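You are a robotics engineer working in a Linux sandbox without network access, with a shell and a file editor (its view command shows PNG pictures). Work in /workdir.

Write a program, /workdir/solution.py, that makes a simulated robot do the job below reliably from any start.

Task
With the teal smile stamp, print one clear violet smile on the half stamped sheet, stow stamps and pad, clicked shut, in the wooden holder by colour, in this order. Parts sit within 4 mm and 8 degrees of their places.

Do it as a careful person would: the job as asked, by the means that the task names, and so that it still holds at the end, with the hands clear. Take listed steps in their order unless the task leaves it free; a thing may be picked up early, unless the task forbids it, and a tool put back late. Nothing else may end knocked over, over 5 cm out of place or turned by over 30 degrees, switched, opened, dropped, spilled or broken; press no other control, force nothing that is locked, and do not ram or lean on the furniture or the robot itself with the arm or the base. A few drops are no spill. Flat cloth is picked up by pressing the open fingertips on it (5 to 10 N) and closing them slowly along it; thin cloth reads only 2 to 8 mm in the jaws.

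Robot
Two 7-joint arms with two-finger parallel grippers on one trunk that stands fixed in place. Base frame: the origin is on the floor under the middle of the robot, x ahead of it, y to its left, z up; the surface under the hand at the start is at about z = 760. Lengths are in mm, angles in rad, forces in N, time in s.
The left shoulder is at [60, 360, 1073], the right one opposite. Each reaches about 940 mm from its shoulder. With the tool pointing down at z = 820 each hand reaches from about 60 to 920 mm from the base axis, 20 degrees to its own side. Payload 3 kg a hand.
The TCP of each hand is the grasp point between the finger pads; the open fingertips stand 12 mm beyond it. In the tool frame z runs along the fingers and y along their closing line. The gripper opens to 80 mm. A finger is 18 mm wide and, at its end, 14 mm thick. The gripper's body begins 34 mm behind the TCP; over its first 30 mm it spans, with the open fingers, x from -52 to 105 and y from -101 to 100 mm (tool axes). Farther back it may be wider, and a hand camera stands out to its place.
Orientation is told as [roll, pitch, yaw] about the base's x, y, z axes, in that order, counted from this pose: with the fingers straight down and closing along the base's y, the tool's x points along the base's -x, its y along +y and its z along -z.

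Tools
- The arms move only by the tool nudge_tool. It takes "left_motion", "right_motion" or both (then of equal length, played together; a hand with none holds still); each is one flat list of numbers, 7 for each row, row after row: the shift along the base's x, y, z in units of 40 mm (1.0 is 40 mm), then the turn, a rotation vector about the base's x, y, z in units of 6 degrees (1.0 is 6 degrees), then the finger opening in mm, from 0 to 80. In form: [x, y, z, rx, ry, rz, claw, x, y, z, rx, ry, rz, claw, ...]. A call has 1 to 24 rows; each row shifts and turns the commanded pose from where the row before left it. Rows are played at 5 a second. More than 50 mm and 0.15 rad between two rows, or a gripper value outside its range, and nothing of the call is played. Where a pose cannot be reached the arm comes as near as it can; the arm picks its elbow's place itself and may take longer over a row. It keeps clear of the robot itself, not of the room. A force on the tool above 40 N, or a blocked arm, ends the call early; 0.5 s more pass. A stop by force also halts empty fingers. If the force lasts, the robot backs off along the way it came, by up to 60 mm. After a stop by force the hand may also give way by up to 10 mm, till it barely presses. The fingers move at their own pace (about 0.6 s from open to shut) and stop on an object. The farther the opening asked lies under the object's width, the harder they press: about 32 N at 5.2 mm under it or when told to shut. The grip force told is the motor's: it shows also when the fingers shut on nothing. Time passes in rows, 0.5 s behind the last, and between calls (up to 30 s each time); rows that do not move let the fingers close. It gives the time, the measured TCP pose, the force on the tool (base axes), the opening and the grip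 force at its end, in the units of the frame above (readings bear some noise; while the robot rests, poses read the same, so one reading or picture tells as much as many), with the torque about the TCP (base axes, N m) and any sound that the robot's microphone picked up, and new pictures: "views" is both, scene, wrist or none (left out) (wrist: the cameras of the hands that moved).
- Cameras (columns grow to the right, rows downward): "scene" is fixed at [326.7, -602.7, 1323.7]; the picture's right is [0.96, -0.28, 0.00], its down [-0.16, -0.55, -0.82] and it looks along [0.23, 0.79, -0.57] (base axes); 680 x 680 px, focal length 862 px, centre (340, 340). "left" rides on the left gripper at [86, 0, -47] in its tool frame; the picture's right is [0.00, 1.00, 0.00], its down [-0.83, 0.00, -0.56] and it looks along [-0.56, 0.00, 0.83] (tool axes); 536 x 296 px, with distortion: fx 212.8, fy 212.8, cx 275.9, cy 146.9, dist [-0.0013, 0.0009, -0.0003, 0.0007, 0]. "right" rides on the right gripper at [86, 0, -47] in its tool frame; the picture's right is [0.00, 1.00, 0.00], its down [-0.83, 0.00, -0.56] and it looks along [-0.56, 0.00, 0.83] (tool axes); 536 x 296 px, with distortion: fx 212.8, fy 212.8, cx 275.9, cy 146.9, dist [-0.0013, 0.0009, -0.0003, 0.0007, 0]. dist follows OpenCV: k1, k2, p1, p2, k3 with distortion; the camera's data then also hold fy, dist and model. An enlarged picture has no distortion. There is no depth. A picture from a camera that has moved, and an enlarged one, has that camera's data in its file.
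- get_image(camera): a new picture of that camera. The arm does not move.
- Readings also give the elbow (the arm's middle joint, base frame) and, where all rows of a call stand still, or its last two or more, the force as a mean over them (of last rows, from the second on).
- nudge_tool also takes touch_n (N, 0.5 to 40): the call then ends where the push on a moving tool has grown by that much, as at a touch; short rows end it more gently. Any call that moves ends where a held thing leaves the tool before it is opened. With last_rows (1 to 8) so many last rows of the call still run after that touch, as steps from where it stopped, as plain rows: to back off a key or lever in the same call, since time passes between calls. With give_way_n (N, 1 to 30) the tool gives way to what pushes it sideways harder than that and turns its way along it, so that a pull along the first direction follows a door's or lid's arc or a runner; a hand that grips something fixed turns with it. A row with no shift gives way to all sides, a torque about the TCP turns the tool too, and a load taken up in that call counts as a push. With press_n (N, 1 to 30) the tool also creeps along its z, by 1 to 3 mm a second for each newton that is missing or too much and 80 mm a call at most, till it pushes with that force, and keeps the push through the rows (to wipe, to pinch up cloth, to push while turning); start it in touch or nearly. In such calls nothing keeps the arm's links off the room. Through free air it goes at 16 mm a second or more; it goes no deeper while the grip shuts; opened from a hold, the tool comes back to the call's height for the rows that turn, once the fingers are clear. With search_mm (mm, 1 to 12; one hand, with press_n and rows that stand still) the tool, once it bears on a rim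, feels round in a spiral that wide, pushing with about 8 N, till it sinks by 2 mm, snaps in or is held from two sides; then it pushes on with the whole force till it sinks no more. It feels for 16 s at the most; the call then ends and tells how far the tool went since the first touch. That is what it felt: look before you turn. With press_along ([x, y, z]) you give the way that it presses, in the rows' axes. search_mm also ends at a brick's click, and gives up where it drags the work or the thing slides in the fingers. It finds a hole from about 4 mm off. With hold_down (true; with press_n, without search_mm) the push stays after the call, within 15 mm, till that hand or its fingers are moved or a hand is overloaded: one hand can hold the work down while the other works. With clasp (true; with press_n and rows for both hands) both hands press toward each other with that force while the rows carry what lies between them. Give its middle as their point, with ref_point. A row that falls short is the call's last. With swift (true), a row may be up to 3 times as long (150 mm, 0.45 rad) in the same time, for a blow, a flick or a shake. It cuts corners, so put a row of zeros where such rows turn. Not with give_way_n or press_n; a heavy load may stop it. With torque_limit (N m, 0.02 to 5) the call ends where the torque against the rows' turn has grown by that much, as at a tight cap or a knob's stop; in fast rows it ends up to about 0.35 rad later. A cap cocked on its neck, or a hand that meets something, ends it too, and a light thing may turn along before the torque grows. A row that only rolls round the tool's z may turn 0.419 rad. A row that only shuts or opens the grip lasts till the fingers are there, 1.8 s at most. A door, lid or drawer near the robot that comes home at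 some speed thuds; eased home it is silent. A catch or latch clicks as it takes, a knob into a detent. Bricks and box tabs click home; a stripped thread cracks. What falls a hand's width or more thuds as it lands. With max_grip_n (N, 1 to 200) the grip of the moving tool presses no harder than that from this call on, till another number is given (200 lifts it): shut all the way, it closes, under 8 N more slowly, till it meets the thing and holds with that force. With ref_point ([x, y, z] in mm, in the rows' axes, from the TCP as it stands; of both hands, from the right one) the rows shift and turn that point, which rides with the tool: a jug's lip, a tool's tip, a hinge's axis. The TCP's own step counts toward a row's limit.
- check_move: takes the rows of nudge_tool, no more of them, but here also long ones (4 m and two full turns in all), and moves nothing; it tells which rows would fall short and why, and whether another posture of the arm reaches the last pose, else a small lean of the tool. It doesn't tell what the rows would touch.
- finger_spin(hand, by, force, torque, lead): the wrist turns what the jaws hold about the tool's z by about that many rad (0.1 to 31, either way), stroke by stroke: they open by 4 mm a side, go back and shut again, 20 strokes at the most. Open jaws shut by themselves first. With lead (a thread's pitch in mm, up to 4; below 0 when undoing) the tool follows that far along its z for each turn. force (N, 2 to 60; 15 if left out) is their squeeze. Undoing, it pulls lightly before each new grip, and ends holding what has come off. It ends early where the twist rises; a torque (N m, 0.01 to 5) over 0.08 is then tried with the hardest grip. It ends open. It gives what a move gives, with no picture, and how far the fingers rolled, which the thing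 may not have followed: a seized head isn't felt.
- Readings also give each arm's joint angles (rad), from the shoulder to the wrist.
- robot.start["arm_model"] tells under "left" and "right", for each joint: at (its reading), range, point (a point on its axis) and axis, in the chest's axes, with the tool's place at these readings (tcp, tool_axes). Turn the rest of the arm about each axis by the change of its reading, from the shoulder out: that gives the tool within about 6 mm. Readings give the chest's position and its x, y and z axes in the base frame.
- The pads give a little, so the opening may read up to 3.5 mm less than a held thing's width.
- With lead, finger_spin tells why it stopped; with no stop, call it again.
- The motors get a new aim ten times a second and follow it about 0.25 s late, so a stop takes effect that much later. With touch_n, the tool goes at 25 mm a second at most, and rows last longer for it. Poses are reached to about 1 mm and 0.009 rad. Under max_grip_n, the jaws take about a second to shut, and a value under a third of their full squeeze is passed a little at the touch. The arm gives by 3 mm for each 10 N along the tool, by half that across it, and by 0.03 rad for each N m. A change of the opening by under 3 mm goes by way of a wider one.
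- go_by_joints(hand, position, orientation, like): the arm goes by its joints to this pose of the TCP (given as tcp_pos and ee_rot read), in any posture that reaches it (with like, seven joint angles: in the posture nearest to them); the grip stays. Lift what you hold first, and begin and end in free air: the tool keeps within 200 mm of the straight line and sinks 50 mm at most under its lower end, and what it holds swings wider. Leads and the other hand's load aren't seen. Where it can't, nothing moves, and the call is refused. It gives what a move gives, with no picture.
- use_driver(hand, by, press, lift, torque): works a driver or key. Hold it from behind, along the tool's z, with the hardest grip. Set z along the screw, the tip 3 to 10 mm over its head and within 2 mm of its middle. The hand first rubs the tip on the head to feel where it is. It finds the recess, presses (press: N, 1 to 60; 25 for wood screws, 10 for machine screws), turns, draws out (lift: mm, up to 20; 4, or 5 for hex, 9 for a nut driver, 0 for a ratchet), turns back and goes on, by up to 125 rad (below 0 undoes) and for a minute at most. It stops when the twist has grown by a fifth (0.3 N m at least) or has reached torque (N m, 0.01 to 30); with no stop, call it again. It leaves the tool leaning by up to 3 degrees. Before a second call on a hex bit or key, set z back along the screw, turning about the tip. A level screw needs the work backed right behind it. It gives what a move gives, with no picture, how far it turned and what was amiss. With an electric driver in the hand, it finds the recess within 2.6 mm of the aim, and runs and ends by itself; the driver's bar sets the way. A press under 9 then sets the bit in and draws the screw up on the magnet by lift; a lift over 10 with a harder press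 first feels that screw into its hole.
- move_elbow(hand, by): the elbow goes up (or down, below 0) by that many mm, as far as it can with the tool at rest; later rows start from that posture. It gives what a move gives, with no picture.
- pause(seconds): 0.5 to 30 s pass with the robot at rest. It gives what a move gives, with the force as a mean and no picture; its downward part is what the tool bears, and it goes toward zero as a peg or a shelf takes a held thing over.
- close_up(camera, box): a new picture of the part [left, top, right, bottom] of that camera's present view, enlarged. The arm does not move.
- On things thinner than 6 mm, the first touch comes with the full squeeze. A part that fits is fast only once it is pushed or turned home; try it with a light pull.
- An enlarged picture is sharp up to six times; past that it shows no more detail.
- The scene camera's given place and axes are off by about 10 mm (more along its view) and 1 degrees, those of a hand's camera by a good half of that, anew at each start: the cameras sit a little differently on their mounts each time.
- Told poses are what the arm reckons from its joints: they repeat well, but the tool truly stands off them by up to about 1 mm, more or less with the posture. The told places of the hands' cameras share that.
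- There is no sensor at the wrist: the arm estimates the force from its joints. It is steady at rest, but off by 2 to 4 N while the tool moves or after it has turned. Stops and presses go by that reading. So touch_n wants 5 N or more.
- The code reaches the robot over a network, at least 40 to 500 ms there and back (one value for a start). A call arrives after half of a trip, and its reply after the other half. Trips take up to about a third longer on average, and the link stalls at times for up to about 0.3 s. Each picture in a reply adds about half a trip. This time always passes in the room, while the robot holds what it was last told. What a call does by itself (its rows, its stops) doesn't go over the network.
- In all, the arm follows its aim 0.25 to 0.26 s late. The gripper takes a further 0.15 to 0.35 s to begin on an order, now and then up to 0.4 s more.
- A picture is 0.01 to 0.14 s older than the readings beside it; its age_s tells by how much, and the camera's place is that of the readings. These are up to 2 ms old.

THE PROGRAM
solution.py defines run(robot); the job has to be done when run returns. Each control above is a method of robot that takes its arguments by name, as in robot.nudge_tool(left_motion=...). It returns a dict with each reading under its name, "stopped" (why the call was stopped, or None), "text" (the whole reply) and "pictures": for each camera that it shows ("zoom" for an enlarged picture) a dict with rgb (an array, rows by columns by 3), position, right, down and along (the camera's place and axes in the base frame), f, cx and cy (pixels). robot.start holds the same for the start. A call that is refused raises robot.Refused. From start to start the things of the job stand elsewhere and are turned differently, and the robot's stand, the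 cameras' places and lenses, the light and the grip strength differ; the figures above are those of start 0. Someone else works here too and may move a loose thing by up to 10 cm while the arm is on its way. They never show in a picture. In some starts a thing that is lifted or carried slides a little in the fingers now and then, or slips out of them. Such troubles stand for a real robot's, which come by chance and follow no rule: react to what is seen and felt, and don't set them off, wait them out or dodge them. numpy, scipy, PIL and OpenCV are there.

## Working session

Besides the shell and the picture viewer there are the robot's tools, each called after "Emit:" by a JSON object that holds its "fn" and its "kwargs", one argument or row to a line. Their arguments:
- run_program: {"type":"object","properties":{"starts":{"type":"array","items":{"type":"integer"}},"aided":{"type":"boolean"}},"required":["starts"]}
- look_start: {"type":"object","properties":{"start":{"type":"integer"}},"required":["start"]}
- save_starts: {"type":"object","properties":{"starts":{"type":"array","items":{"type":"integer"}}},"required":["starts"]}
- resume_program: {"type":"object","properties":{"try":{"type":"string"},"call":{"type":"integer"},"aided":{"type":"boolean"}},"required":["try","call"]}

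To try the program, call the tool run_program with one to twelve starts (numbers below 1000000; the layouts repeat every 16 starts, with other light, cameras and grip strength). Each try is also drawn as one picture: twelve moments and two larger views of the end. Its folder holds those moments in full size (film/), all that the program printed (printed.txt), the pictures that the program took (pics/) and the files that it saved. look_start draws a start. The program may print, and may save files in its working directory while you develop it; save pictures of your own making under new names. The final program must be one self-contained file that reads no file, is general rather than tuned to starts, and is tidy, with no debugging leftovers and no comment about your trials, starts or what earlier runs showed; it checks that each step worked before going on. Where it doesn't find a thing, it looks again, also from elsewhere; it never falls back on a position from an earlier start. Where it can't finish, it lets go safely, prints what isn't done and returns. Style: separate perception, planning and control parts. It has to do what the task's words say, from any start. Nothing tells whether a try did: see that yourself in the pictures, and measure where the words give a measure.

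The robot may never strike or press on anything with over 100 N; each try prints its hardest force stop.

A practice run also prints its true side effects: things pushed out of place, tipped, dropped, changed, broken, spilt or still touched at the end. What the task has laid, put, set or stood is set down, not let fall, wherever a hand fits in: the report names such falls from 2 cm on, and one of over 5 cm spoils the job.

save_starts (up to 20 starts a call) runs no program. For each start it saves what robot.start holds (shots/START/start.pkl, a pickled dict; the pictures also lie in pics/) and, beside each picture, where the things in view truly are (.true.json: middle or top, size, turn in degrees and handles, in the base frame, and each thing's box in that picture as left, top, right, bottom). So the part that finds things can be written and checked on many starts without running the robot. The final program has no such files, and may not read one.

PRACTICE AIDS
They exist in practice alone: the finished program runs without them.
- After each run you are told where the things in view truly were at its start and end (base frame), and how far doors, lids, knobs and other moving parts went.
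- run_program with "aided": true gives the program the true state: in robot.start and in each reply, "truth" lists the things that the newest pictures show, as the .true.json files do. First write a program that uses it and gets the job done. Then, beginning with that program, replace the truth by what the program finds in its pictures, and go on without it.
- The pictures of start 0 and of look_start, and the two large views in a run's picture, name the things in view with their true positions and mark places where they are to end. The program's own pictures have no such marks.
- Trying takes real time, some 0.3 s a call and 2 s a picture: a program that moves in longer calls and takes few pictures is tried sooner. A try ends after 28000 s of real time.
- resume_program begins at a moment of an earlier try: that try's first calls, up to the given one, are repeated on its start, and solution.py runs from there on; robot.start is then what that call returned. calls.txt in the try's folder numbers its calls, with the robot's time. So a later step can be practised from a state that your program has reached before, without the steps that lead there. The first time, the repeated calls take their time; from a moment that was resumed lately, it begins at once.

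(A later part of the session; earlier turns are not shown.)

Emit:
{"fn": "run_program", "kwargs": {
  "starts": [234,235,236,237,238,239,240,241,242,243,244,245]
}}

```text
start 234: the program ran to its end; ended at 447 s after 335 calls; force stops 1, the hardest at 40 N; side effects: none; picture: runs/063_start234/film.png
truly, at the start (base frame, mm): teal smile stamp middle [741.0, 37.0, 780.0], turned -174.0 degrees; half stamped sheet middle [673.0, -241.0, 760.0], its own corners [[513.0, -155.0, 760.0], [539.0, -364.0, 760.0], [834.0, -327.0, 760.0], [808.0, -119.0, 761.0]], 100% lying open; wooden stamp holder middle [694.0, 162.0, 774.0], turned -95.0 degrees; violet ink pad middle [633.0, -59.0, 766.0], turned -105.0 degrees; cover of the teal stamp middle [596.0, 26.0, 763.0], turned -83.0 degrees; cover of the pink stamp middle [671.0, 281.0, 763.0], turned -6.0 degrees; cover of the cream stamp middle [541.0, 13.0, 763.0], turned 55.0 degrees; lid of the violet ink pad middle [789.0, -59.0, 766.0], turned -99.0 degrees; pink wink stamp middle [683.0, 44.0, 780.0], turned 17.0 degrees; cream heart stamp middle [813.0, 57.0, 780.0], turned 179.0 degrees
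truly, at the end (base frame, mm): teal smile stamp middle [645.0, 120.0, 802.0], turned -22.0 degrees; half stamped sheet middle [673.0, -241.0, 760.0], its own corners [[513.0, -155.0, 760.0], [539.0, -364.0, 760.0], [834.0, -327.0, 760.0], [808.0, -119.0, 761.0]], 100% lying open; wooden stamp holder middle [694.0, 162.0, 774.0], turned -95.0 degrees; violet ink pad middle [698.0, 197.0, 787.0], turned -95.0 degrees; cover of the teal stamp middle [645.0, 120.0, 783.0], turned 46.0 degrees; cover of the pink stamp middle [691.0, 116.0, 783.0], turned -79.0 degrees; cover of the cream stamp middle [737.0, 113.0, 783.0], turned 151.0 degrees; lid of the violet ink pad middle [698.0, 194.0, 791.0], turned -95.0 degrees; pink wink stamp middle [691.0, 116.0, 802.0], turned 57.0 degrees; cream heart stamp middle [737.0, 113.0, 802.0], turned 28.0 degrees
93 !! STOP nudge_tool stopped in row 3 (right hand): the force on the tool passed its limit at 40 N (the readings are from after the stop); the comman | 94 print the smile: the right arm was stopped: stopped in row 3 (right hand): the force on the tool passed its limit at 40 N (the readings are from af | 115 inked 0.24 | 118 SLID #32 False ([0,0,-1.5],[0,0,0]) | 446 cpu 28

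start 235: the program ran to its end; ended at 438 s after 339 calls; force stops 0; side effects: none; picture: runs/063_start235/film.png
truly, at the start (base frame, mm): teal smile stamp middle [751.0, -72.0, 780.0], turned 130.0 degrees; half stamped sheet middle [673.0, -341.0, 760.0], its own corners [[513.0, -255.0, 760.0], [539.0, -464.0, 760.0], [834.0, -427.0, 760.0], [808.0, -219.0, 761.0]], 100% lying open; wooden stamp holder middle [781.0, 81.0, 774.0], turned 90.0 degrees; violet ink pad middle [571.0, -167.0, 766.0], turned -136.0 degrees; cover of the teal stamp middle [586.0, -60.0, 763.0], turned -38.0 degrees; cover of the pink stamp middle [550.0, 147.0, 763.0], turned 96.0 degrees; cover of the cream stamp middle [585.0, 19.0, 763.0], turned -99.0 degrees; lid of the violet ink pad middle [745.0, -166.0, 766.0], turned 70.0 degrees; pink wink stamp middle [665.0, -85.0, 780.0], turned 13.0 degrees; cream heart stamp middle [875.0, -75.0, 780.0], turned -78.0 degrees
truly, at the end (base frame, mm): teal smile stamp middle [827.0, 127.0, 802.0], turned -172.0 degrees; half stamped sheet middle [673.0, -341.0, 760.0], its own corners [[513.0, -255.0, 760.0], [539.0, -464.0, 760.0], [834.0, -427.0, 760.0], [808.0, -219.0, 761.0]], 100% lying open; wooden stamp holder middle [782.0, 81.0, 774.0], turned 90.0 degrees; violet ink pad middle [783.0, 46.0, 786.0], turned 91.0 degrees; cover of the teal stamp middle [827.0, 127.0, 783.0], turned -82.0 degrees; cover of the pink stamp middle [782.0, 126.0, 783.0], turned -5.0 degrees; cover of the cream stamp middle [735.0, 127.0, 783.0], turned 137.0 degrees; lid of the violet ink pad middle [783.0, 49.0, 790.0], turned 90.0 degrees; pink wink stamp middle [782.0, 126.0, 802.0], turned 3.0 degrees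; cream heart stamp middle [735.0, 127.0, 802.0], turned -67.0 degrees
121 inked 0.41 | 192 SLID #50 True ([0.2,0.1,2.8],[0,0,-0]) | 276 SLID #63 True ([0.4,0.1,2],[0,1,0]) | 438 cpu 42

start 236: the program ran to its end; ended at 413 s after 389 calls; force stops 0; side effects: none; picture: runs/063_start236/film.png
truly, at the start (base frame, mm): teal smile stamp middle [732.0, 208.0, 780.0], turned 91.0 degrees; half stamped sheet middle [623.0, -91.0, 760.0], its own corners [[463.0, -5.0, 760.0], [489.0, -214.0, 760.0], [784.0, -177.0, 760.0], [758.0, 31.0, 761.0]], 100% lying open; wooden stamp holder middle [710.0, 343.0, 774.0], turned -148.0 degrees; violet ink pad middle [553.0, 96.0, 766.0], turned -98.0 degrees; cover of the teal stamp middle [527.0, 169.0, 763.0], turned -170.0 degrees; cover of the pink stamp middle [497.0, 273.0, 763.0], turned -142.0 degrees; cover of the cream stamp middle [552.0, 271.0, 763.0], turned 29.0 degrees; lid of the violet ink pad middle [723.0, 112.0, 766.0], turned -89.0 degrees; pink wink stamp middle [625.0, 195.0, 780.0], turned -13.0 degrees; cream heart stamp middle [880.0, 225.0, 780.0], turned 102.0 degrees
truly, at the end (base frame, mm): teal smile stamp middle [646.0, 357.0, 802.0], turned 167.0 degrees; half stamped sheet middle [623.0, -91.0, 760.0], its own corners [[463.0, -5.0, 760.0], [489.0, -214.0, 760.0], [784.0, -177.0, 760.0], [758.0, 31.0, 761.0]], 100% lying open; wooden stamp holder middle [709.0, 343.0, 774.0], turned -148.0 degrees; violet ink pad middle [736.0, 360.0, 786.0], turned -148.0 degrees; cover of the teal stamp middle [646.0, 357.0, 783.0], turned -82.0 degrees; cover of the pink stamp middle [670.0, 319.0, 783.0], turned -177.0 degrees; cover of the cream stamp middle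 [694.0, 279.0, 783.0], turned 5.0 degrees; lid of the violet ink pad middle [734.0, 359.0, 790.0], turned -148.0 degrees; pink wink stamp middle [670.0, 319.0, 802.0], turned -48.0 degrees; cream heart stamp middle [694.0, 279.0, 802.0], turned -114.0 degrees
110 inked 0.43 | 113 SLID #39 False ([0.4,0.1,-1.8],[0,0,-0]) | 268 SLID #97 False ([1.4,0,-1.5],[0,1,0]) | 413 cpu 45

start 237: the program ran to its end; ended at 622 s after 527 calls; force stops 1, the hardest at 40 N; side effects: none; picture: runs/063_start237/film.png
truly, at the start (base frame, mm): teal smile stamp middle [738.0, -3.0, 780.0], turned -103.0 degrees; half stamped sheet middle [673.0, -291.0, 760.0], its own corners [[513.0, -205.0, 760.0], [539.0, -414.0, 760.0], [834.0, -377.0, 760.0], [808.0, -169.0, 761.0]], 100% lying open; wooden stamp holder middle [782.0, 127.0, 774.0], turned -90.0 degrees; violet ink pad middle [585.0, -112.0, 766.0], turned -76.0 degrees; cover of the teal stamp middle [574.0, 2.0, 763.0], turned -86.0 degrees; cover of the pink stamp middle [679.0, 234.0, 763.0], turned -169.0 degrees; cover of the cream stamp middle [595.0, 46.0, 763.0], turned -91.0 degrees; lid of the violet ink pad middle [744.0, -122.0, 766.0], turned -81.0 degrees; pink wink stamp middle [659.0, 10.0, 780.0], turned 40.0 degrees; cream heart stamp middle [835.0, -40.0, 780.0], turned -140.0 degrees
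truly, at the end (base frame, mm): teal smile stamp middle [737.0, 81.0, 802.0], turned 160.0 degrees; half stamped sheet middle [673.0, -291.0, 760.0], its own corners [[513.0, -205.0, 760.0], [539.0, -414.0, 760.0], [834.0, -377.0, 760.0], [808.0, -169.0, 761.0]], 100% lying open; wooden stamp holder middle [783.0, 127.0, 774.0], turned -90.0 degrees; violet ink pad middle [784.0, 161.0, 786.0], turned -90.0 degrees; cover of the teal stamp middle [737.0, 81.0, 783.0], turned -109.0 degrees; cover of the pink stamp middle [783.0, 81.0, 783.0], turned 134.0 degrees; cover of the cream stamp middle [829.0, 81.0, 783.0], turned 156.0 degrees; lid of the violet ink pad middle [784.0, 158.0, 790.0], turned -90.0 degrees; pink wink stamp middle [783.0, 81.0, 802.0], turned 97.0 degrees; cream heart stamp middle [829.0, 81.0, 802.0], turned -84.0 degrees
thing left the tool; the commanded pose is now the measured one | 72 ink the teal stamp: the teal stamp slipped out of the fingers | 98 aside teal stamp [621.4,-25.7,762.6] [0,16,126] | 178 !! STOP nudge_tool stopped in row 3 (right hand): the force on the tool passed its limit at 40 N (the readings are from after the stop); the comma | 180 print the smile: the right arm was stopped: stopped in row 3 (right hand): the force on the tool passed its limit at 40 N (the readings are from a | 199 inked 0.04 | 203 inked 0.04 | 203 check the print: the stamp left no print | 206 SLID #64 False ([-1.2,0.1,-0.8],[0,-1,-0]) | 231 print the smile: the teal stamp slipped out of the fingers | 295 inked 0.4 | 297 SLID #84 False ([2.5,0,-0.4],[0,11,0]) | 297 aside teal stamp [621.4,-25.7,760] [0,0,18] | 459 SLID #117 True ([1.8,0.1,1.6],[0,-1,-0]) | 489 SLID #122 False ([-1.5,0,0.2],[0,2,0]) | 622 cpu 70

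start 238: the program ran to its end; ended at 438 s after 343 calls; force stops 0; side effects: none; picture: runs/063_start238/film.png
truly, at the start (base frame, mm): teal smile stamp middle [776.0, 24.0, 780.0], turned 144.0 degrees; half stamped sheet middle [673.0, -241.0, 760.0], its own corners [[513.0, -155.0, 760.0], [539.0, -364.0, 760.0], [834.0, -327.0, 760.0], [808.0, -119.0, 761.0]], 100% lying open; wooden stamp holder middle [739.0, 178.0, 774.0], turned -104.0 degrees; violet ink pad middle [618.0, -58.0, 766.0], turned -61.0 degrees; cover of the teal stamp middle [552.0, 142.0, 763.0], turned -1.0 degrees; cover of the pink stamp middle [572.0, 277.0, 763.0], turned -13.0 degrees; cover of the cream stamp middle [612.0, 165.0, 763.0], turned -71.0 degrees; lid of the violet ink pad middle [745.0, -68.0, 766.0], turned 1.0 degrees; pink wink stamp middle [698.0, 28.0, 780.0], turned 13.0 degrees; cream heart stamp middle [882.0, 20.0, 780.0], turned 153.0 degrees
truly, at the end (base frame, mm): teal smile stamp middle [683.0, 144.0, 802.0], turned 104.0 degrees; half stamped sheet middle [673.0, -241.0, 760.0], its own corners [[513.0, -155.0, 760.0], [539.0, -364.0, 760.0], [834.0, -327.0, 760.0], [808.0, -119.0, 761.0]], 100% lying open; wooden stamp holder middle [739.0, 178.0, 774.0], turned -104.0 degrees; violet ink pad middle [746.0, 212.0, 786.0], turned -104.0 degrees; cover of the teal stamp middle [683.0, 144.0, 783.0], turned -50.0 degrees; cover of the cream stamp middle [773.0, 122.0, 783.0], turned -74.0 degrees; lid of the violet ink pad middle [746.0, 209.0, 790.0], turned -104.0 degrees; pink wink stamp middle [727.0, 133.0, 802.0], turned 67.0 degrees; cream heart stamp middle [773.0, 122.0, 802.0], turned -120.0 degrees
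50 SLID #20 False ([-0.7,0.1,1.4],[0,0,0]) | 70 SLID #24 False ([-0.6,0.1,1.4],[0,0,0]) | 118 inked 0.39 | 121 SLID #35 False ([-1.1,0,2.2],[0,0,-0]) | 187 SLID #48 False ([-0.6,0.2,2.9],[0,1,-0]) | 318 shut the pad: the robot refused go_by_joints: it found no way there; nothing moved | 345 SLID #75 False ([-0.2,0.1,2],[0,0,-0]) | 438 cpu 38

start 239: the program ran to its end; ended at 437 s after 344 calls; force stops 0; side effects: none; picture: runs/063_start239/film.png
truly, at the start (base frame, mm): teal smile stamp middle [697.0, 23.0, 780.0], turned -87.0 degrees; half stamped sheet middle [623.0, -241.0, 760.0], its own corners [[463.0, -155.0, 760.0], [489.0, -364.0, 760.0], [784.0, -327.0, 760.0], [758.0, -119.0, 761.0]], 100% lying open; wooden stamp holder middle [701.0, 230.0, 774.0], turned -10.0 degrees; violet ink pad middle [577.0, -68.0, 766.0], turned -112.0 degrees; cover of the teal stamp middle [544.0, 18.0, 763.0], turned -90.0 degrees; cover of the pink stamp middle [532.0, 209.0, 763.0], turned -99.0 degrees; cover of the cream stamp middle [551.0, 91.0, 763.0], turned -61.0 degrees; lid of the violet ink pad middle [734.0, -78.0, 766.0], turned -98.0 degrees; pink wink stamp middle [640.0, 49.0, 780.0], turned -62.0 degrees; cream heart stamp middle [753.0, 66.0, 780.0], turned -115.0 degrees
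truly, at the end (base frame, mm): teal smile stamp middle [738.0, 176.0, 802.0], turned 162.0 degrees; half stamped sheet middle [623.0, -241.0, 760.0], its own corners [[463.0, -155.0, 760.0], [489.0, -364.0, 760.0], [784.0, -327.0, 760.0], [758.0, -119.0, 761.0]], 100% lying open; wooden stamp holder middle [701.0, 230.0, 774.0], turned -10.0 degrees; violet ink pad middle [669.0, 236.0, 786.0], turned -10.0 degrees; cover of the teal stamp middle [738.0, 176.0, 783.0], turned 158.0 degrees; cover of the pink stamp middle [746.0, 222.0, 783.0], turned -19.0 degrees; cover of the cream stamp middle [755.0, 266.0, 783.0], turned 74.0 degrees; lid of the violet ink pad middle [672.0, 236.0, 790.0], turned -11.0 degrees; pink wink stamp middle [746.0, 222.0, 802.0], turned 39.0 degrees; cream heart stamp middle [755.0, 266.0, 802.0], turned -47.0 degrees
127 inked 0.41 | 437 cpu 28

start 240: the program ran to its end; ended at 499 s after 364 calls; force stops 0; side effects: none; picture: runs/063_start240/film.png
truly, at the start (base frame, mm): teal smile stamp middle [705.0, 24.0, 780.0], turned -113.0 degrees; half stamped sheet middle [623.0, -241.0, 760.0], its own corners [[463.0, -155.0, 760.0], [489.0, -364.0, 760.0], [784.0, -327.0, 760.0], [758.0, -119.0, 761.0]], 100% lying open; wooden stamp holder middle [682.0, 190.0, 774.0], turned -112.0 degrees; violet ink pad middle [518.0, -93.0, 766.0], turned 100.0 degrees; cover of the teal stamp middle [518.0, 15.0, 763.0], turned 7.0 degrees; cover of the pink stamp middle [505.0, 193.0, 763.0], turned 86.0 degrees; cover of the cream stamp middle [545.0, 95.0, 763.0], turned 87.0 degrees; lid of the violet ink pad middle [692.0, -47.0, 766.0], turned -102.0 degrees; pink wink stamp middle [603.0, 53.0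, 780.0], turned 87.0 degrees; cream heart stamp middle [776.0, 46.0, 780.0], turned -21.0 degrees
truly, at the end (base frame, mm): teal smile stamp middle [623.0, 165.0, 802.0], turned -36.0 degrees; half stamped sheet middle [623.0, -241.0, 760.0], its own corners [[463.0, -155.0, 760.0], [489.0, -364.0, 760.0], [784.0, -327.0, 760.0], [758.0, -119.0, 761.0]], 100% lying open; wooden stamp holder middle [682.0, 190.0, 774.0], turned -112.0 degrees; violet ink pad middle [694.0, 223.0, 786.0], turned -112.0 degrees; cover of the teal stamp middle [623.0, 165.0, 783.0], turned 85.0 degrees; cover of the pink stamp middle [664.0, 148.0, 783.0], turned 31.0 degrees; cover of the cream stamp middle [708.0, 131.0, 783.0], turned 65.0 degrees; lid of the violet ink pad middle [693.0, 221.0, 790.0], turned -112.0 degrees; pink wink stamp middle [664.0, 148.0, 802.0], turned 54.0 degrees; cream heart stamp middle [708.0, 131.0, 802.0], turned -22.0 degrees
65 SLID #24 False ([-1.4,0.1,1.3],[0,0,-0]) | 129 inked 0.4 | 205 SLID #52 False ([-0.8,0,1.4],[0,2,0]) | 499 cpu 44

start 241: the program ran to its end; ended at 441 s after 332 calls; force stops 0; side effects: none; picture: runs/063_start241/film.png
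truly, at the start (base frame, mm): teal smile stamp middle [789.0, -122.0, 780.0], turned -82.0 degrees; half stamped sheet middle [723.0, -391.0, 760.0], its own corners [[563.0, -305.0, 760.0], [589.0, -514.0, 760.0], [884.0, -477.0, 760.0], [858.0, -269.0, 761.0]], 100% lying open; wooden stamp holder middle [762.0, 31.0, 774.0], turned -88.0 degrees; violet ink pad middle [658.0, -233.0, 766.0], turned -78.0 degrees; cover of the teal stamp middle [657.0, -111.0, 763.0], turned -172.0 degrees; cover of the pink stamp middle [630.0, -20.0, 763.0], turned 22.0 degrees; cover of the cream stamp middle [596.0, -127.0, 763.0], turned 77.0 degrees; lid of the violet ink pad middle [798.0, -207.0, 766.0], turned -108.0 degrees; pink wink stamp middle [705.0, -128.0, 780.0], turned 40.0 degrees; cream heart stamp middle [889.0, -113.0, 780.0], turned 9.0 degrees
truly, at the end (base frame, mm): teal smile stamp middle [717.0, -16.0, 802.0], turned 33.0 degrees; half stamped sheet middle [723.0, -391.0, 760.0], its own corners [[563.0, -305.0, 760.0], [589.0, -514.0, 760.0], [884.0, -477.0, 760.0], [858.0, -269.0, 761.0]], 100% lying open; wooden stamp holder middle [762.0, 31.0, 774.0], turned -88.0 degrees; violet ink pad middle [761.0, 65.0, 786.0], turned -89.0 degrees; cover of the teal stamp middle [717.0, -16.0, 783.0], turned -58.0 degrees; cover of the pink stamp middle [763.0, -15.0, 783.0], turned 79.0 degrees; cover of the cream stamp middle [808.0, -14.0, 783.0], turned -79.0 degrees; lid of the violet ink pad middle [762.0, 63.0, 790.0], turned -89.0 degrees; pink wink stamp middle [763.0, -15.0, 802.0], turned -23.0 degrees; cream heart stamp middle [808.0, -14.0, 802.0], turned 33.0 degrees
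115 inked 0.39 | 117 SLID #33 False ([-0.9,0.1,-1.3],[0,0,-0]) | 441 cpu 31

start 242: the program ran to its end; ended at 403 s after 342 calls; force stops 0; side effects: none; picture: runs/063_start242/film.png
truly, at the start (base frame, mm): teal smile stamp middle [741.0, 19.0, 780.0], turned -98.0 degrees; half stamped sheet middle [673.0, -241.0, 760.0], its own corners [[513.0, -155.0, 760.0], [539.0, -364.0, 760.0], [834.0, -327.0, 760.0], [808.0, -119.0, 761.0]], 100% lying open; wooden stamp holder middle [685.0, 187.0, 774.0], turned -92.0 degrees; violet ink pad middle [645.0, -65.0, 766.0], turned -15.0 degrees; cover of the teal stamp middle [623.0, 36.0, 763.0], turned 74.0 degrees; cover of the pink stamp middle [572.0, 256.0, 763.0], turned 98.0 degrees; cover of the cream stamp middle [558.0, 96.0, 763.0], turned -116.0 degrees; lid of the violet ink pad middle [798.0, -73.0, 766.0], turned -83.0 degrees; pink wink stamp middle [685.0, 38.0, 780.0], turned 44.0 degrees; cream heart stamp middle [874.0, 192.0, 780.0], turned 7.0 degrees
truly, at the end (base frame, mm): teal smile stamp middle [638.0, 143.0, 802.0], turned -8.0 degrees; half stamped sheet middle [673.0, -241.0, 760.0], its own corners [[513.0, -155.0, 760.0], [539.0, -364.0, 760.0], [834.0, -327.0, 760.0], [808.0, -119.0, 761.0]], 100% lying open; wooden stamp holder middle [685.0, 187.0, 774.0], turned -92.0 degrees; violet ink pad middle [687.0, 221.0, 786.0], turned -92.0 degrees; cover of the teal stamp middle [638.0, 143.0, 783.0], turned 163.0 degrees; cover of the pink stamp middle [684.0, 141.0, 783.0], turned 62.0 degrees; cover of the cream stamp middle [730.0, 139.0, 783.0], turned -62.0 degrees; lid of the violet ink pad middle [687.0, 218.0, 790.0], turned -92.0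 degrees; pink wink stamp middle [684.0, 141.0, 802.0], turned 31.0 degrees; cream heart stamp middle [730.0, 139.0, 802.0], turned 28.0 degrees
98 inked 0.4 | 403 cpu 39

start 243: the program ran to its end; ended at 430 s after 331 calls; force stops 0; side effects: none; picture: runs/063_start243/film.png
truly, at the start (base frame, mm): teal smile stamp middle [805.0, -163.0, 780.0], turned -71.0 degrees; half stamped sheet middle [673.0, -441.0, 760.0], its own corners [[513.0, -355.0, 760.0], [539.0, -564.0, 760.0], [834.0, -527.0, 760.0], [808.0, -319.0, 761.0]], 100% lying open; wooden stamp holder middle [736.0, 10.0, 774.0], turned -144.0 degrees; violet ink pad middle [636.0, -260.0, 766.0], turned -93.0 degrees; cover of the teal stamp middle [576.0, -155.0, 763.0], turned -36.0 degrees; cover of the pink stamp middle [553.0, 55.0, 763.0], turned -162.0 degrees; cover of the cream stamp middle [597.0, -83.0, 763.0], turned -71.0 degrees; lid of the violet ink pad middle [809.0, -253.0, 766.0], turned -95.0 degrees; pink wink stamp middle [647.0, -172.0, 780.0], turned 13.0 degrees; cream heart stamp middle [893.0, -95.0, 780.0], turned 53.0 degrees
truly, at the end (base frame, mm): teal smile stamp middle [671.0, 19.0, 802.0], turned 1.0 degrees; half stamped sheet middle [673.0, -441.0, 760.0], its own corners [[513.0, -355.0, 760.0], [539.0, -564.0, 760.0], [834.0, -527.0, 760.0], [808.0, -319.0, 761.0]], 100% lying open; wooden stamp holder middle [736.0, 10.0, 774.0], turned -144.0 degrees; violet ink pad middle [764.0, 30.0, 786.0], turned -144.0 degrees; cover of the teal stamp middle [671.0, 19.0, 783.0], turned 23.0 degrees; cover of the pink stamp middle [699.0, -17.0, 783.0], turned 55.0 degrees; cover of the cream stamp middle [726.0, -54.0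, 783.0], turned -90.0 degrees; lid of the violet ink pad middle [762.0, 28.0, 790.0], turned -144.0 degrees; pink wink stamp middle [699.0, -17.0, 802.0], turned -51.0 degrees; cream heart stamp middle [726.0, -54.0, 802.0], turned 146.0 degrees
120 inked 0.4 | 430 cpu 23

start 244: the program ran to its end; ended at 437 s after 328 calls; force stops 0; side effects: none; picture: runs/063_start244/film.png
truly, at the start (base frame, mm): teal smile stamp middle [748.0, -117.0, 780.0], turned -100.0 degrees; half stamped sheet middle [673.0, -441.0, 760.0], its own corners [[513.0, -355.0, 760.0], [539.0, -564.0, 760.0], [834.0, -527.0, 760.0], [808.0, -319.0, 761.0]], 100% lying open; wooden stamp holder middle [738.0, 39.0, 774.0], turned 142.0 degrees; violet ink pad middle [608.0, -252.0, 766.0], turned -59.0 degrees; cover of the teal stamp middle [597.0, -132.0, 763.0], turned -65.0 degrees; cover of the pink stamp middle [586.0, 11.0, 763.0], turned 53.0 degrees; cover of the cream stamp middle [660.0, -160.0, 763.0], turned -167.0 degrees; lid of the violet ink pad middle [820.0, -262.0, 766.0], turned -81.0 degrees; pink wink stamp middle [690.0, -96.0, 780.0], turned -25.0 degrees; cream heart stamp middle [795.0, -138.0, 780.0], turned -118.0 degrees
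truly, at the end (base frame, mm): teal smile stamp middle [729.0, 103.0, 802.0], turned -25.0 degrees; half stamped sheet middle [673.0, -441.0, 760.0], its own corners [[513.0, -355.0, 760.0], [539.0, -564.0, 760.0], [834.0, -527.0, 760.0], [808.0, -319.0, 761.0]], 100% lying open; wooden stamp holder middle [737.0, 38.0, 774.0], turned 142.0 degrees; violet ink pad middle [766.0, 18.0, 786.0], turned 142.0 degrees; cover of the teal stamp middle [729.0, 103.0, 783.0], turned -1.0 degrees; cover of the pink stamp middle [701.0, 66.0, 783.0], turned 94.0 degrees; cover of the cream stamp middle [673.0, 31.0, 783.0], turned -113.0 degrees; lid of the violet ink pad middle [764.0, 19.0, 790.0], turned 142.0 degrees; pink wink stamp middle [701.0, 66.0, 802.0], turned 27.0 degrees; cream heart stamp middle [673.0, 31.0, 802.0], turned -55.0 degrees
124 inked 0.41 | 196 SLID #48 False ([-1.5,0.1,1.3],[0,0,-0]) | 287 SLID #66 False ([1.1,0,-1.3],[0,3,0]) | 307 !! STOP nudge_tool stopped in row 3 (right hand): it sank and bears again,or is held from two sides; the commanded pose is now the measured one | 437 cpu 33

start 245: the program ran to its end; ended at 784 s after 457 calls; force stops 0; side effects: teal stamp on the floor; picture: runs/063_start245/film.png
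truly, at the start (base frame, mm): teal smile stamp middle [774.0, 39.0, 780.0], turned -96.0 degrees; half stamped sheet middle [673.0, -241.0, 760.0], its own corners [[513.0, -155.0, 760.0], [539.0, -364.0, 760.0], [834.0, -327.0, 760.0], [808.0, -119.0, 761.0]], 100% lying open; wooden stamp holder middle [726.0, 191.0, 774.0], turned -103.0 degrees; violet ink pad middle [614.0, -74.0, 766.0], turned -123.0 degrees; cover of the teal stamp middle [563.0, 37.0, 763.0], turned -91.0 degrees; cover of the pink stamp middle [571.0, 243.0, 763.0], turned -42.0 degrees; cover of the cream stamp middle [575.0, 113.0, 763.0], turned -94.0 degrees; lid of the violet ink pad middle [762.0, -59.0, 766.0], turned -76.0 degrees; pink wink stamp middle [616.0, 32.0, 780.0], turned -85.0 degrees; cream heart stamp middle [838.0, 41.0, 780.0], turned 149.0 degrees
truly, at the end (base frame, mm): teal smile stamp middle [450.0, -253.0, 11.0], turned 7.0 degrees; half stamped sheet middle [673.0, -241.0, 760.0], its own corners [[513.0, -156.0, 760.0], [539.0, -364.0, 760.0], [834.0, -327.0, 760.0], [808.0, -119.0, 761.0]], 100% lying open; wooden stamp holder middle [726.0, 191.0, 774.0], turned -103.0 degrees; violet ink pad middle [615.0, -74.0, 766.0], turned -123.0 degrees; cover of the teal stamp middle [563.0, 37.0, 763.0], turned -91.0 degrees; cover of the pink stamp middle [571.0, 243.0, 763.0], turned -42.0 degrees; cover of the cream stamp middle [575.0, 113.0, 763.0], turned -94.0 degrees; lid of the violet ink pad middle [762.0, -59.0, 766.0], turned -76.0 degrees; pink wink stamp middle [616.0, 32.0, 780.0], turned -85.0 degrees; cream heart stamp middle [838.0, 41.0, 780.0], turned 149.0 degrees
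63 !! STOP go_by_joints stopped (left hand): the held thing left the tool; the commanded pose is now the measured one | 66 ink the teal stamp: the teal stamp slipped out of the fingers | 99 SLID #23 False ([-1.1,0,1.5],[0,0,-0]) | 123 !! STOP go_by_joints stopped (left hand): the held thing left the tool; the commanded pose is now the measured one | 126 print the smile: the teal stamp slipped out of the fingers | 438 print the smile: not found: teal stamp | 770 print the smile: not found: teal stamp | 779 taking the hands away: the robot refused go_by_joints: it found no way there; nothing moved | 784 not done: print the smile,check the print,shut the teal stamp,stow the teal stamp,shut the pink stamp,stow the pink stamp,shut the cream stamp,sto | 784 cpu 339
```

```bash
cd /workdir; ls; wc src/*.py; cat src/50_skills.py
```

```text
armt.py
ba.pkl
ba.py
base_x.py
dabs.npy
dims.py
ed.py
ex
fcal.py
held.pkl
kin_t.py
lay.py
lib.py
lying.pkl
mi.py
mk.sh
mont.py
mz.py
o1
o2
ortho.py
out.txt
p1.py
p2.py
p3.py
p4.py
p5.py
p6.py
pics
runs
sc.py
shots
sm.py
solution.py
src
src_old
start0
t1.py
t10.py
t11.py
t12.py
t13.py
t14.py
t15.py
t16.py
t17.py
t18.py
t19.py
t2.py
t20.py
t21.py
t22.py
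t23.py
t24.py
t25.py
t26.py
t27.py
t28.py
t29.py
t3.py
t30.py
t31.py
t32.py
t33.py
t34.py
t35.py
t36.py
t37.py
t4.py
t40.py
t41.py
t42.py
t43.py
t44.py
t45.py
t46.py
t47.py
t48.py
t5.py
t6.py
t7.py
t8.py
t9.py
v
wides.pkl
   104    390   3162 src/00_head.py
   144    798   6947 src/10_solids.py
    75    458   3503 src/15_parts.py
   237   1519  12672 src/20_view.py
   274   1906  14733 src/25_things.py
    93    659   5071 src/30_chain.py
   301   2053  16811 src/35_plan.py
   249   1265  11463 src/40_control.py
   406   2119  20313 src/50_skills.py
   273   1189  12385 src/60_job.py
  2156  12356 107060 total


# ======================================================================================
# Skills: finding, taking and bringing things
# ======================================================================================


class Item(Thing):
    """A thing that the hands take: its grips, the opening for them and the range that the shut jaws then read."""

    def __init__(self, name, looks, grips, opening, widths):
        super().__init__(name, looks)
        self.grips, self.opening, self.widths = grips, opening, widths
        self.inked_on = None

    def grips_at(self, pose):
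        return lying_grips(self.shape) if pose.lying else self.grips

    def pick_site(self, pose=None, opening=None):
        """The site for taking it. A lying stamp may be taken a little askew: the closing fingers turn it."""
        pose = pose or self.pose
        goals, prices = [pose] if self.looks.symmetry else turned(pose, 0), 0
        if pose.lying:
            skews = np.array([0, -0.25, 0.25, -0.5, 0.5])
            goals, prices = [pose.turned_about(pose(26 * UP), skew * UP) for skew in skews], 8 * np.abs(skews)
        return Site(Thing(self.name, self.looks, pose), goals, prices, self.opening if opening is None else opening, False)


class Worker:
    """Looks for things, takes them and brings them to their sites, with one arm at a time."""

    # Places to look at, from the table's corner; then the camera's distance, and the tool's yaw in degrees.
    STATIONS = [(250, -350, 420, 180), (350, -240, 300, 120), (150, -200, 300, 90), (200, -520, 330, 180),
                (330, -330, 280, 30), (250, -150, 260, 150), (120, -350, 260, 0), (420, -300, 240, 180)]

    def __init__(self, robot, things):
        self.link = Link(robot)
        self.arms = {name: Arm(self.link, name) for name in ("left", "right")}
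        self.room = Room(things)
        self.planner = Planner({name: arm.chain for name, arm in self.arms.items()},
                               {name: arm.mount for name, arm in self.arms.items()}, self.room)
        self.arm = self.arms["left"]
        self.last_goal = self.arm.joints

    # ---- moving about

    def hand(self):
        return self.planner.hand(self.arm.name, self.arm.width, self.arm.load)

    def rise(self):
        """Lift the hand and its load to carrying height."""
        points = self.arm.pose(np.vstack(self.hand()[1:]))
        missing = TABLE_TOP + CARRY_HEIGHT - points[:, 2].min()
        while missing < 80 and self.room.table_gap(points + max(missing, 0) * UP).min() < 9:
            missing = max(missing, 0) + 6
        if missing > 5:
            self.arm.lift(missing + 4)

    def travel(self, joints, pose=None):
        self.rise()
        self.last_goal = joints
        route = self.planner.route(self.hand(), self.arm.joints, joints)
        if route is None:
            raise Trouble(f"there is no clear way for the {self.arm.name} arm")
        for stop in route[:-1]:
            self.arm.swing(stop)
        self.arm.swing(joints, pose)

    def rest(self):
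        if self.arm.held:
            self.set_aside()
        self.travel(self.planner.rests[self.arm.name])

    def use(self, name):
        if name != self.arm.name:
            self.rest()
            self.arm = self.arms[name]

    def view_from_above(self, spot, distance, first_yaw=np.pi):
        """Bring the camera over a spot. Tells whether the arm could do that."""
        yaws = first_yaw + np.radians([0, -20, 20, -45, 45, -70, 70, -100, 100, -140, 140, 180])
        if not self.arm.held and self.arm.opening < 70:
            self.rise()
            self.arm.open(80)
        for lean in np.radians([-28, -10, -45, 5]):
            found = self.planner.viewpoint(self.hand(), spot, yaws, lean, distance)
            if found:
                with suppress(Trouble):
                    self.travel(found[1], found[0])
                    return True
        return False

    # ---- looking

    def calibrate(self):
        for arm in self.arms.values():
            if abs(arm.width - 80) > 1:
                arm.open(80)
            for _ in range(3):
                if arm.calibrate():
                    break
                arm.move(arm.aim.shifted([-40, 0, 0]))
            self.planner.mounts[arm.name] = arm.mount

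    def table_corner(self):
        """The table's corner at the wall: one that two pictures agree on, or else the outermost that any shows."""
        scene = self.link.call("get_image", camera="scene")["pictures"]["scene"]
        corners = [find_corner(View(scene, camera_pose(scene)))]
        for look in range(3):
            if look:
                self.arm.move(self.arm.aim.shifted([-45, -25, 0]))
            corner = find_corner(self.arm.picture())
            if corner and any(np.linalg.norm(other.p - corner.p) < 60 for other in filter(None, corners)):
                return corner
            corners.append(corner)
        if not any(corners):
            raise NotFound("the table's corner at the wall is not to be seen")
        return max(filter(None, corners), key=lambda corner: corner.p[1] - corner.p[0])

    def in_the_way(self, eye, thing, pose):
        """The hulls of the other things that may cover some of this thing at this pose."""
        heights, distance = pose(thing.shape.hull)[:, 2], np.linalg.norm(pose.p - eye)
        for other in self.room.others(thing):
            hull = other.pose(other.shape.hull)
            if hull[:, 2].max() > heights.max() + (-3 if np.linalg.norm(other.pose.p - eye) < distance else 3):
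                yield hull

    def examine(self, thing, guess):
        """Take a close-up of a place. Gives the thing's best pose there, how well it fits, and the close-up."""
        view = self.arm.close_up(guess(thing.shape.hull), 20 if guess.lying else 9)
        view = view.without(self.in_the_way(view.pose.p, thing, guess))
        return *recognise(view, thing.looks, guess, thing.fallen), view

    def confirm(self, thing):
        """Look closely at a thing where it is taken to be. Tells whether it is there, and takes note of its pose."""
        pose, score, _ = self.examine(thing, thing.pose)
        there = score > (PLAUSIBLE if np.linalg.norm(pose.p - thing.pose.p) < 3 else LIKELY)
        if there:
            thing.put(pose)
        return there

    def guesses(self, view, thing, finder):
        """The few most promising poses of a thing in a wide picture."""
        found = []
        for rest in thing.rests():
            poses = (pose for pose in finder(view, thing.looks, self.room.corner, rest)
                     if colour_match(view, thing.looks, pose) > 0.5 and self.room.can_rest(thing, pose))
            found += itertools.islice(poses, 4)
        return sorted(found, key=lambda pose: -promise(view, thing.looks, pose))[:3 + len(thing.rests()) // 2]

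    def search(self, view, thing, thorough=True):
        """Look for a thing everywhere in a wide picture. Tells whether it was found."""
        ways = [(view, poses_by_colour)]
        if thorough and not thing.looks.symmetry:
            hulls = [other.pose(other.shape.hull) for other in self.room.others(thing) if other.shape.height > 1]
            ways.append((view.without(hulls), poses_by_outline))
        best, highest = None, LIKELY
        for guess in (guess for part, finder in ways for guess in self.guesses(part, thing, finder)):
            pose, score, close_up = self.examine(thing, guess)
            if score > highest and np.linalg.norm(pose(thing.shape.middle) - guess(thing.shape.middle)) > 10:
                pose, score, close_up = self.examine(thing, pose)
            unmistakable = (thing.looks.symmetry and not thing.fallen) or in_plain_sight(close_up, thing.shape, pose)
            if score > highest and unmistakable and self.room.can_rest(thing, pose):
                best, highest = pose, score
            if highest >= SURE + 0.1 * thing.fallen:
                break
        if best is not None:
            thing.put(best)
        return best is not None

    def missing(self):
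        return [thing for thing in self.room.things if thing.pose is None and thing is not self.arm.held]

    def _stations(self):
        """Take the camera to one place after another: first where things were lost, at last with the other arm."""
        near = [(thing.lost_at, distance, self.arm.aim.yaw + yaw) for distance, yaw in ((210, np.pi), (300, np.pi / 2))
                for thing in self.missing() if thing.lost_at is not None]
        far = [(self.room.corner([x, y, 0]), distance, np.radians(yaw)) for x, y, distance, yaw in self.STATIONS]
        yield from (station for station in near if self.view_from_above(*station))
        if self.arm.held:
            self.set_aside()
        yield from (station for station in far if self.view_from_above(*station))
        self.use("left" if self.arm.name == "right" else "right")
        yield from (station for station in near + far if self.view_from_above(*station))

    def survey(self):
        """Look over the table until all things are found."""
        if not self.missing():
            return
        for count, _ in enumerate(self._stations()):
            view = self.arm.picture()
            for thorough in (False, True):
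                for thing in self.missing():
                    if thorough or count == 0:
                        self.search(view, thing, thorough)
            if not self.missing():
                return
        missing = self.missing()
        for thing, other in itertools.product(missing, self.room.others()):
            if thing.looks.marks[0][0] == other.looks.marks[0][0] and not other.looks.symmetry:
                other.pose = None  # It may have been mistaken for its look-alike.
        raise NotFound("not found: " + ", ".join(thing.name for thing in missing))

    def seen_gone(self, view, thing):
        """Whether a wide picture shows the place of a loose thing without the thing's colours."""
        if any(thing in other.riders for other in self.room.things) or colour_match(view, thing.looks, thing.pose) > 0.2:
            return False
        view = view.without(self.in_the_way(view.pose.p, thing, thing.pose))
        return view.shows(thing.pose(thing.looks.marks[0][1])).mean() > 0.7

    def still_there(self, target, leeway=6):
        """Look at the target and at what stands around it. Tells whether all is where the plan took it to be."""
        same, view = True, self.arm.picture()
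        if target is not None:
            before = target.pose
            if not self.confirm(target):
                target.lose(before.p)
                self.search(view, target)
            same = target.pose is not None and target.shape.displacement(before, target.pose) < leeway
        for thing in self.room.others(target):
            if self.seen_gone(view, thing):
                before = thing.pose
                self.search(view, thing, thorough=False)
                same &= np.linalg.norm(thing.pose.p - before.p) < 6
        return same

    def look_past_load(self, target, anew=False):
        """Lift the held item so that the camera sees the target under it; anew, with the hand turned another way."""
        self.rise()
        arm, item = self.arm, self.arm.held
        over = Pose(target.pose.p + 20 * UP, (arm.aim @ arm.grip).R)
        goals = turned(over, item.looks.symmetry) if anew else [over]
        visit = self.planner.visit(arm.name, item, arm.grip, Site(target, goals, 0, arm.width, True))
        if visit is not None and anew:
            self.travel(visit.joints, visit.look)
            self.planner.shun(visit.joints)
        elif visit is not None:
            arm.move(visit.look)

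    def check_grip(self):
        """See how the held thing sits in the fingers. Tells whether it is still about as it was."""
        arm, shape, before = self.arm, self.arm.held.shape, self.arm.grip
        hull = arm.pose(arm.load)
        view = arm.close_up(np.vstack([hull, hull - 12 * UP]), 10, hide_load=False)
        view.pose = arm.mount
        seen = fit_in_hand(view, shape, before, -arm.pose.R[2], arm.grip_changed)
        arm.grip = seen or before
        if arm.sound_grip is not None:
            twist, shift = turn_between(arm.sound_grip.R, arm.grip.R), arm.grip.p - arm.sound_grip.p
            if (seen is None and arm.grip_changed) or np.linalg.norm(twist) > 0.12 or np.linalg.norm(shift) > 9:
                arm.sound_grip = None
        arm.held_width = arm.width
        return arm.sound_grip is not None and shape.displacement(before, arm.grip) < 3

    # ---- handling

    def tool_for(self, site, grip):
        """The tool pose for that goal of the site which lies nearest to how the tool is turned now."""
        tools = [goal @ grip.inverse() for goal in site.goals]
        return min(tools, key=lambda tool: np.linalg.norm(turn_between(self.arm.aim.R, tool.R)))

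    def come_over(self, tool, visit, height):
        """From the place of the look, go over the tool pose and sink to this height above it."""
        self.arm.move(tool.at_height(visit.hover.p[2]), rest=0)
        self.arm.move(tool.raised(height), 15)

    def approach(self, item, grips_at, opening, coming=()):
        """Hold a free hand close over an item that has just been looked at. Gives the grip and the tool's pose for it."""
        for attempt in range(6):
            if attempt > 1:
                self.planner.shun(self.last_goal)
            self.survey()
            site = item.pick_site(opening=opening)
            sites = [site] + [later() for later in coming if not item.pose.lying]
            choice = self.planner.choose_grip(item, grips_at(item.pose), sites, self.arm.name)
            if choice is None:
                item.lose(item.pose.p)
                raise Trouble(f"no hand can get at the {item.name}")
            name, grip, _ = choice
            self.use(name)
            self.rise()
            self.arm.open(opening)
            visit = self.planner.visit(name, item, grip, site)
            self.travel(visit.joints, visit.look)
            if self.still_there(item, 6 + 3 * attempt):
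                tool = self.tool_for(item.pick_site(), grip)
                self.come_over(tool, visit, 30)
                view, marks = self.arm.picture(), item.pose(item.looks.marks[0][1])
                if view.shows(marks).mean() < 0.3 or colour_match(view, item.looks, item.pose) > 0.5:
                    return grip, tool
        raise Trouble(f"the {item.name} does not stay in its place")

    def pick(self, item, coming):
        """Take an item with a grip that suits the sites to come."""
        grip, tool = self.approach(item, item.grips_at, item.opening, coming)
        arm, sound = self.arm, not (item.fallen if item.looks.symmetry else item.pose.lying)
        wet = sound and item.inked_on is not None
        tool = tool.raised(-arm.PLUCK_RISE * wet)
        arm.home_in(tool, (8, 4, 0))
        grip = arm.pose.inverse() @ tool @ Pose([0, tool.inverse()(arm.pose.p)[1], 0]) @ grip
        with suppress(Trouble):
            if wet:
                arm.pluck()
            else:
                arm.grasp(slowly=not sound)
        item.lose(item.pose.p)
        if not item.widths[0] < arm.width < item.widths[1]:
            arm.open(item.opening)
            raise Trouble(f"the fingers did not close on the {item.name}")
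        arm.hold(item, grip, sound)
        self.rise()

    def release(self, opening):
        """Let go of the held item where it is, and rise."""
        arm, item = self.arm, self.arm.held
        pose = arm.pose @ arm.grip
        lowest = pose(item.shape.hull)[:, 2].min() - TABLE_TOP
        level = min((0, FELT_TOP, BOARD_TOP), key=lambda height: abs(lowest - height))
        item.put(pose if pose.lying else Pose.flat(*pose.p[:2], TABLE_TOP + level, pose.yaw))
        arm.open(opening)
        self.rise()

    def _aside_sites(self, onward):
        """Sites for the held item, each with the site that the next grip is to reach from there."""
        arm, item = self.arm, self.arm.held
        near = np.array([arm.pose.p] + ([onward.goals[0].p] if onward else []))
        spots = list(self.room.free_spots(item, near, arm.chain.shoulder)[:90:3])
        if item.inked_on is not None and item.inked_on.pose is not None and arm.sound_grip is not None:
            spots.insert(0, item.inked_on.pose(FELT_MIDDLE))
        tipped = not item.looks.symmetry and arm.sound_grip is None
        for spot in spots:
            yield standing_site(item, spot, item.opening, tipped), onward
        for spot, yaw in itertools.product(spots if tipped else [], np.radians([-90, -125, -55, 180, 110, 0, 55])):
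            laid = Pose.flat(*spot, self.room.corner.yaw + yaw) @ item.shape.tipped(LYING)
            yield Site(None, [laid], 0, item.opening, True), standing_site(item, spot, item.opening, True)

    def _aside_visit(self, onward):
        """Where to set the held item down: if that can be, where a new grip gets on with it."""
        arm, item, first = self.arm, self.arm.held, None
        for site, onward in self._aside_sites(onward):
            visit = self.planner.visit(arm.name, item, arm.grip, site)
            if visit is not None:
                first, there = first or (site, visit), site.goals[visit.goal]
                choice = onward and self.planner.choose_grip(item, item.grips_at(there), [item.pick_site(there), onward])
                if onward is None or (choice and choice[2] == 2):
                    return site, visit
        if first is None:
            raise Trouble(f"there is no place to set the {item.name} down")
        return first

    def set_aside(self, onward=None):
        """Set the held item down on a free place."""
        self.rise()
        for _ in range(4):
            self.check_grip()
            site, visit = self._aside_visit(onward)
            planned = self.arm.grip
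            self.travel(visit.joints, visit.look)
            self.check_grip()
            if self.still_there(None) and self.arm.held.shape.displacement(planned, self.arm.grip) < 4:
                break
        tool = Pose(site.goals[visit.goal].p - visit.hover.R @ self.arm.grip.p, visit.hover.R)
        self.come_over(tool, visit, 20)
        self.arm.touch_down(tool, 3)
        self.arm.move(self.arm.aim.at_height(self.arm.pose.p[2]), rest=0)
        self.release(self.arm.held.opening)

    def bring(self, item, site, later=()):
        """Hold the item close over a site that has just been looked at. Gives the tool's pose for setting it there."""
        for attempt in range(8):
            if attempt > 2:
                self.planner.shun(self.last_goal)
            self.survey()
            if self.arm.held is not item:
                self.pick(item, [site, *later])
            arm = self.arm
            visit = arm.sound_grip and self.planner.visit(arm.name, item, arm.grip, site())
            if visit is None:
                self.set_aside(arm.sound_grip and site())
                continue
            self.travel(visit.joints, visit.look)
            if self.check_grip() and self.still_there(site().target):
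                self.come_over(self.tool_for(site(), arm.grip), visit, 24)
                if self.check_grip():
                    return self.tool_for(site(), arm.grip), visit
        raise Trouble(f"the {item.name} or its place keeps shifting")

    def recover(self, regrip):
        """Get clear after a trouble, so that the next attempt can go another way."""
        self.planner.shun(self.last_goal)
        with suppress(Trouble):
            self.rise()
            if regrip and self.arm.held:
                self.set_aside()

    def withdraw(self):
        """Set down what is held, if need be right under the hand, and take the arm away."""
        for attempt in range(4):
            try:
                if attempt > 1 and self.arm.held:
                    height = self.arm.pose(self.arm.load)[:, 2].min() - TABLE_TOP
                    self.arm.move(self.arm.aim.raised(-height - 3), 4, touch_n=6)
                    self.release(self.arm.held.opening)
                return self.rest()
            except Trouble as trouble:
                print(f"taking the hands away: {trouble}")
```

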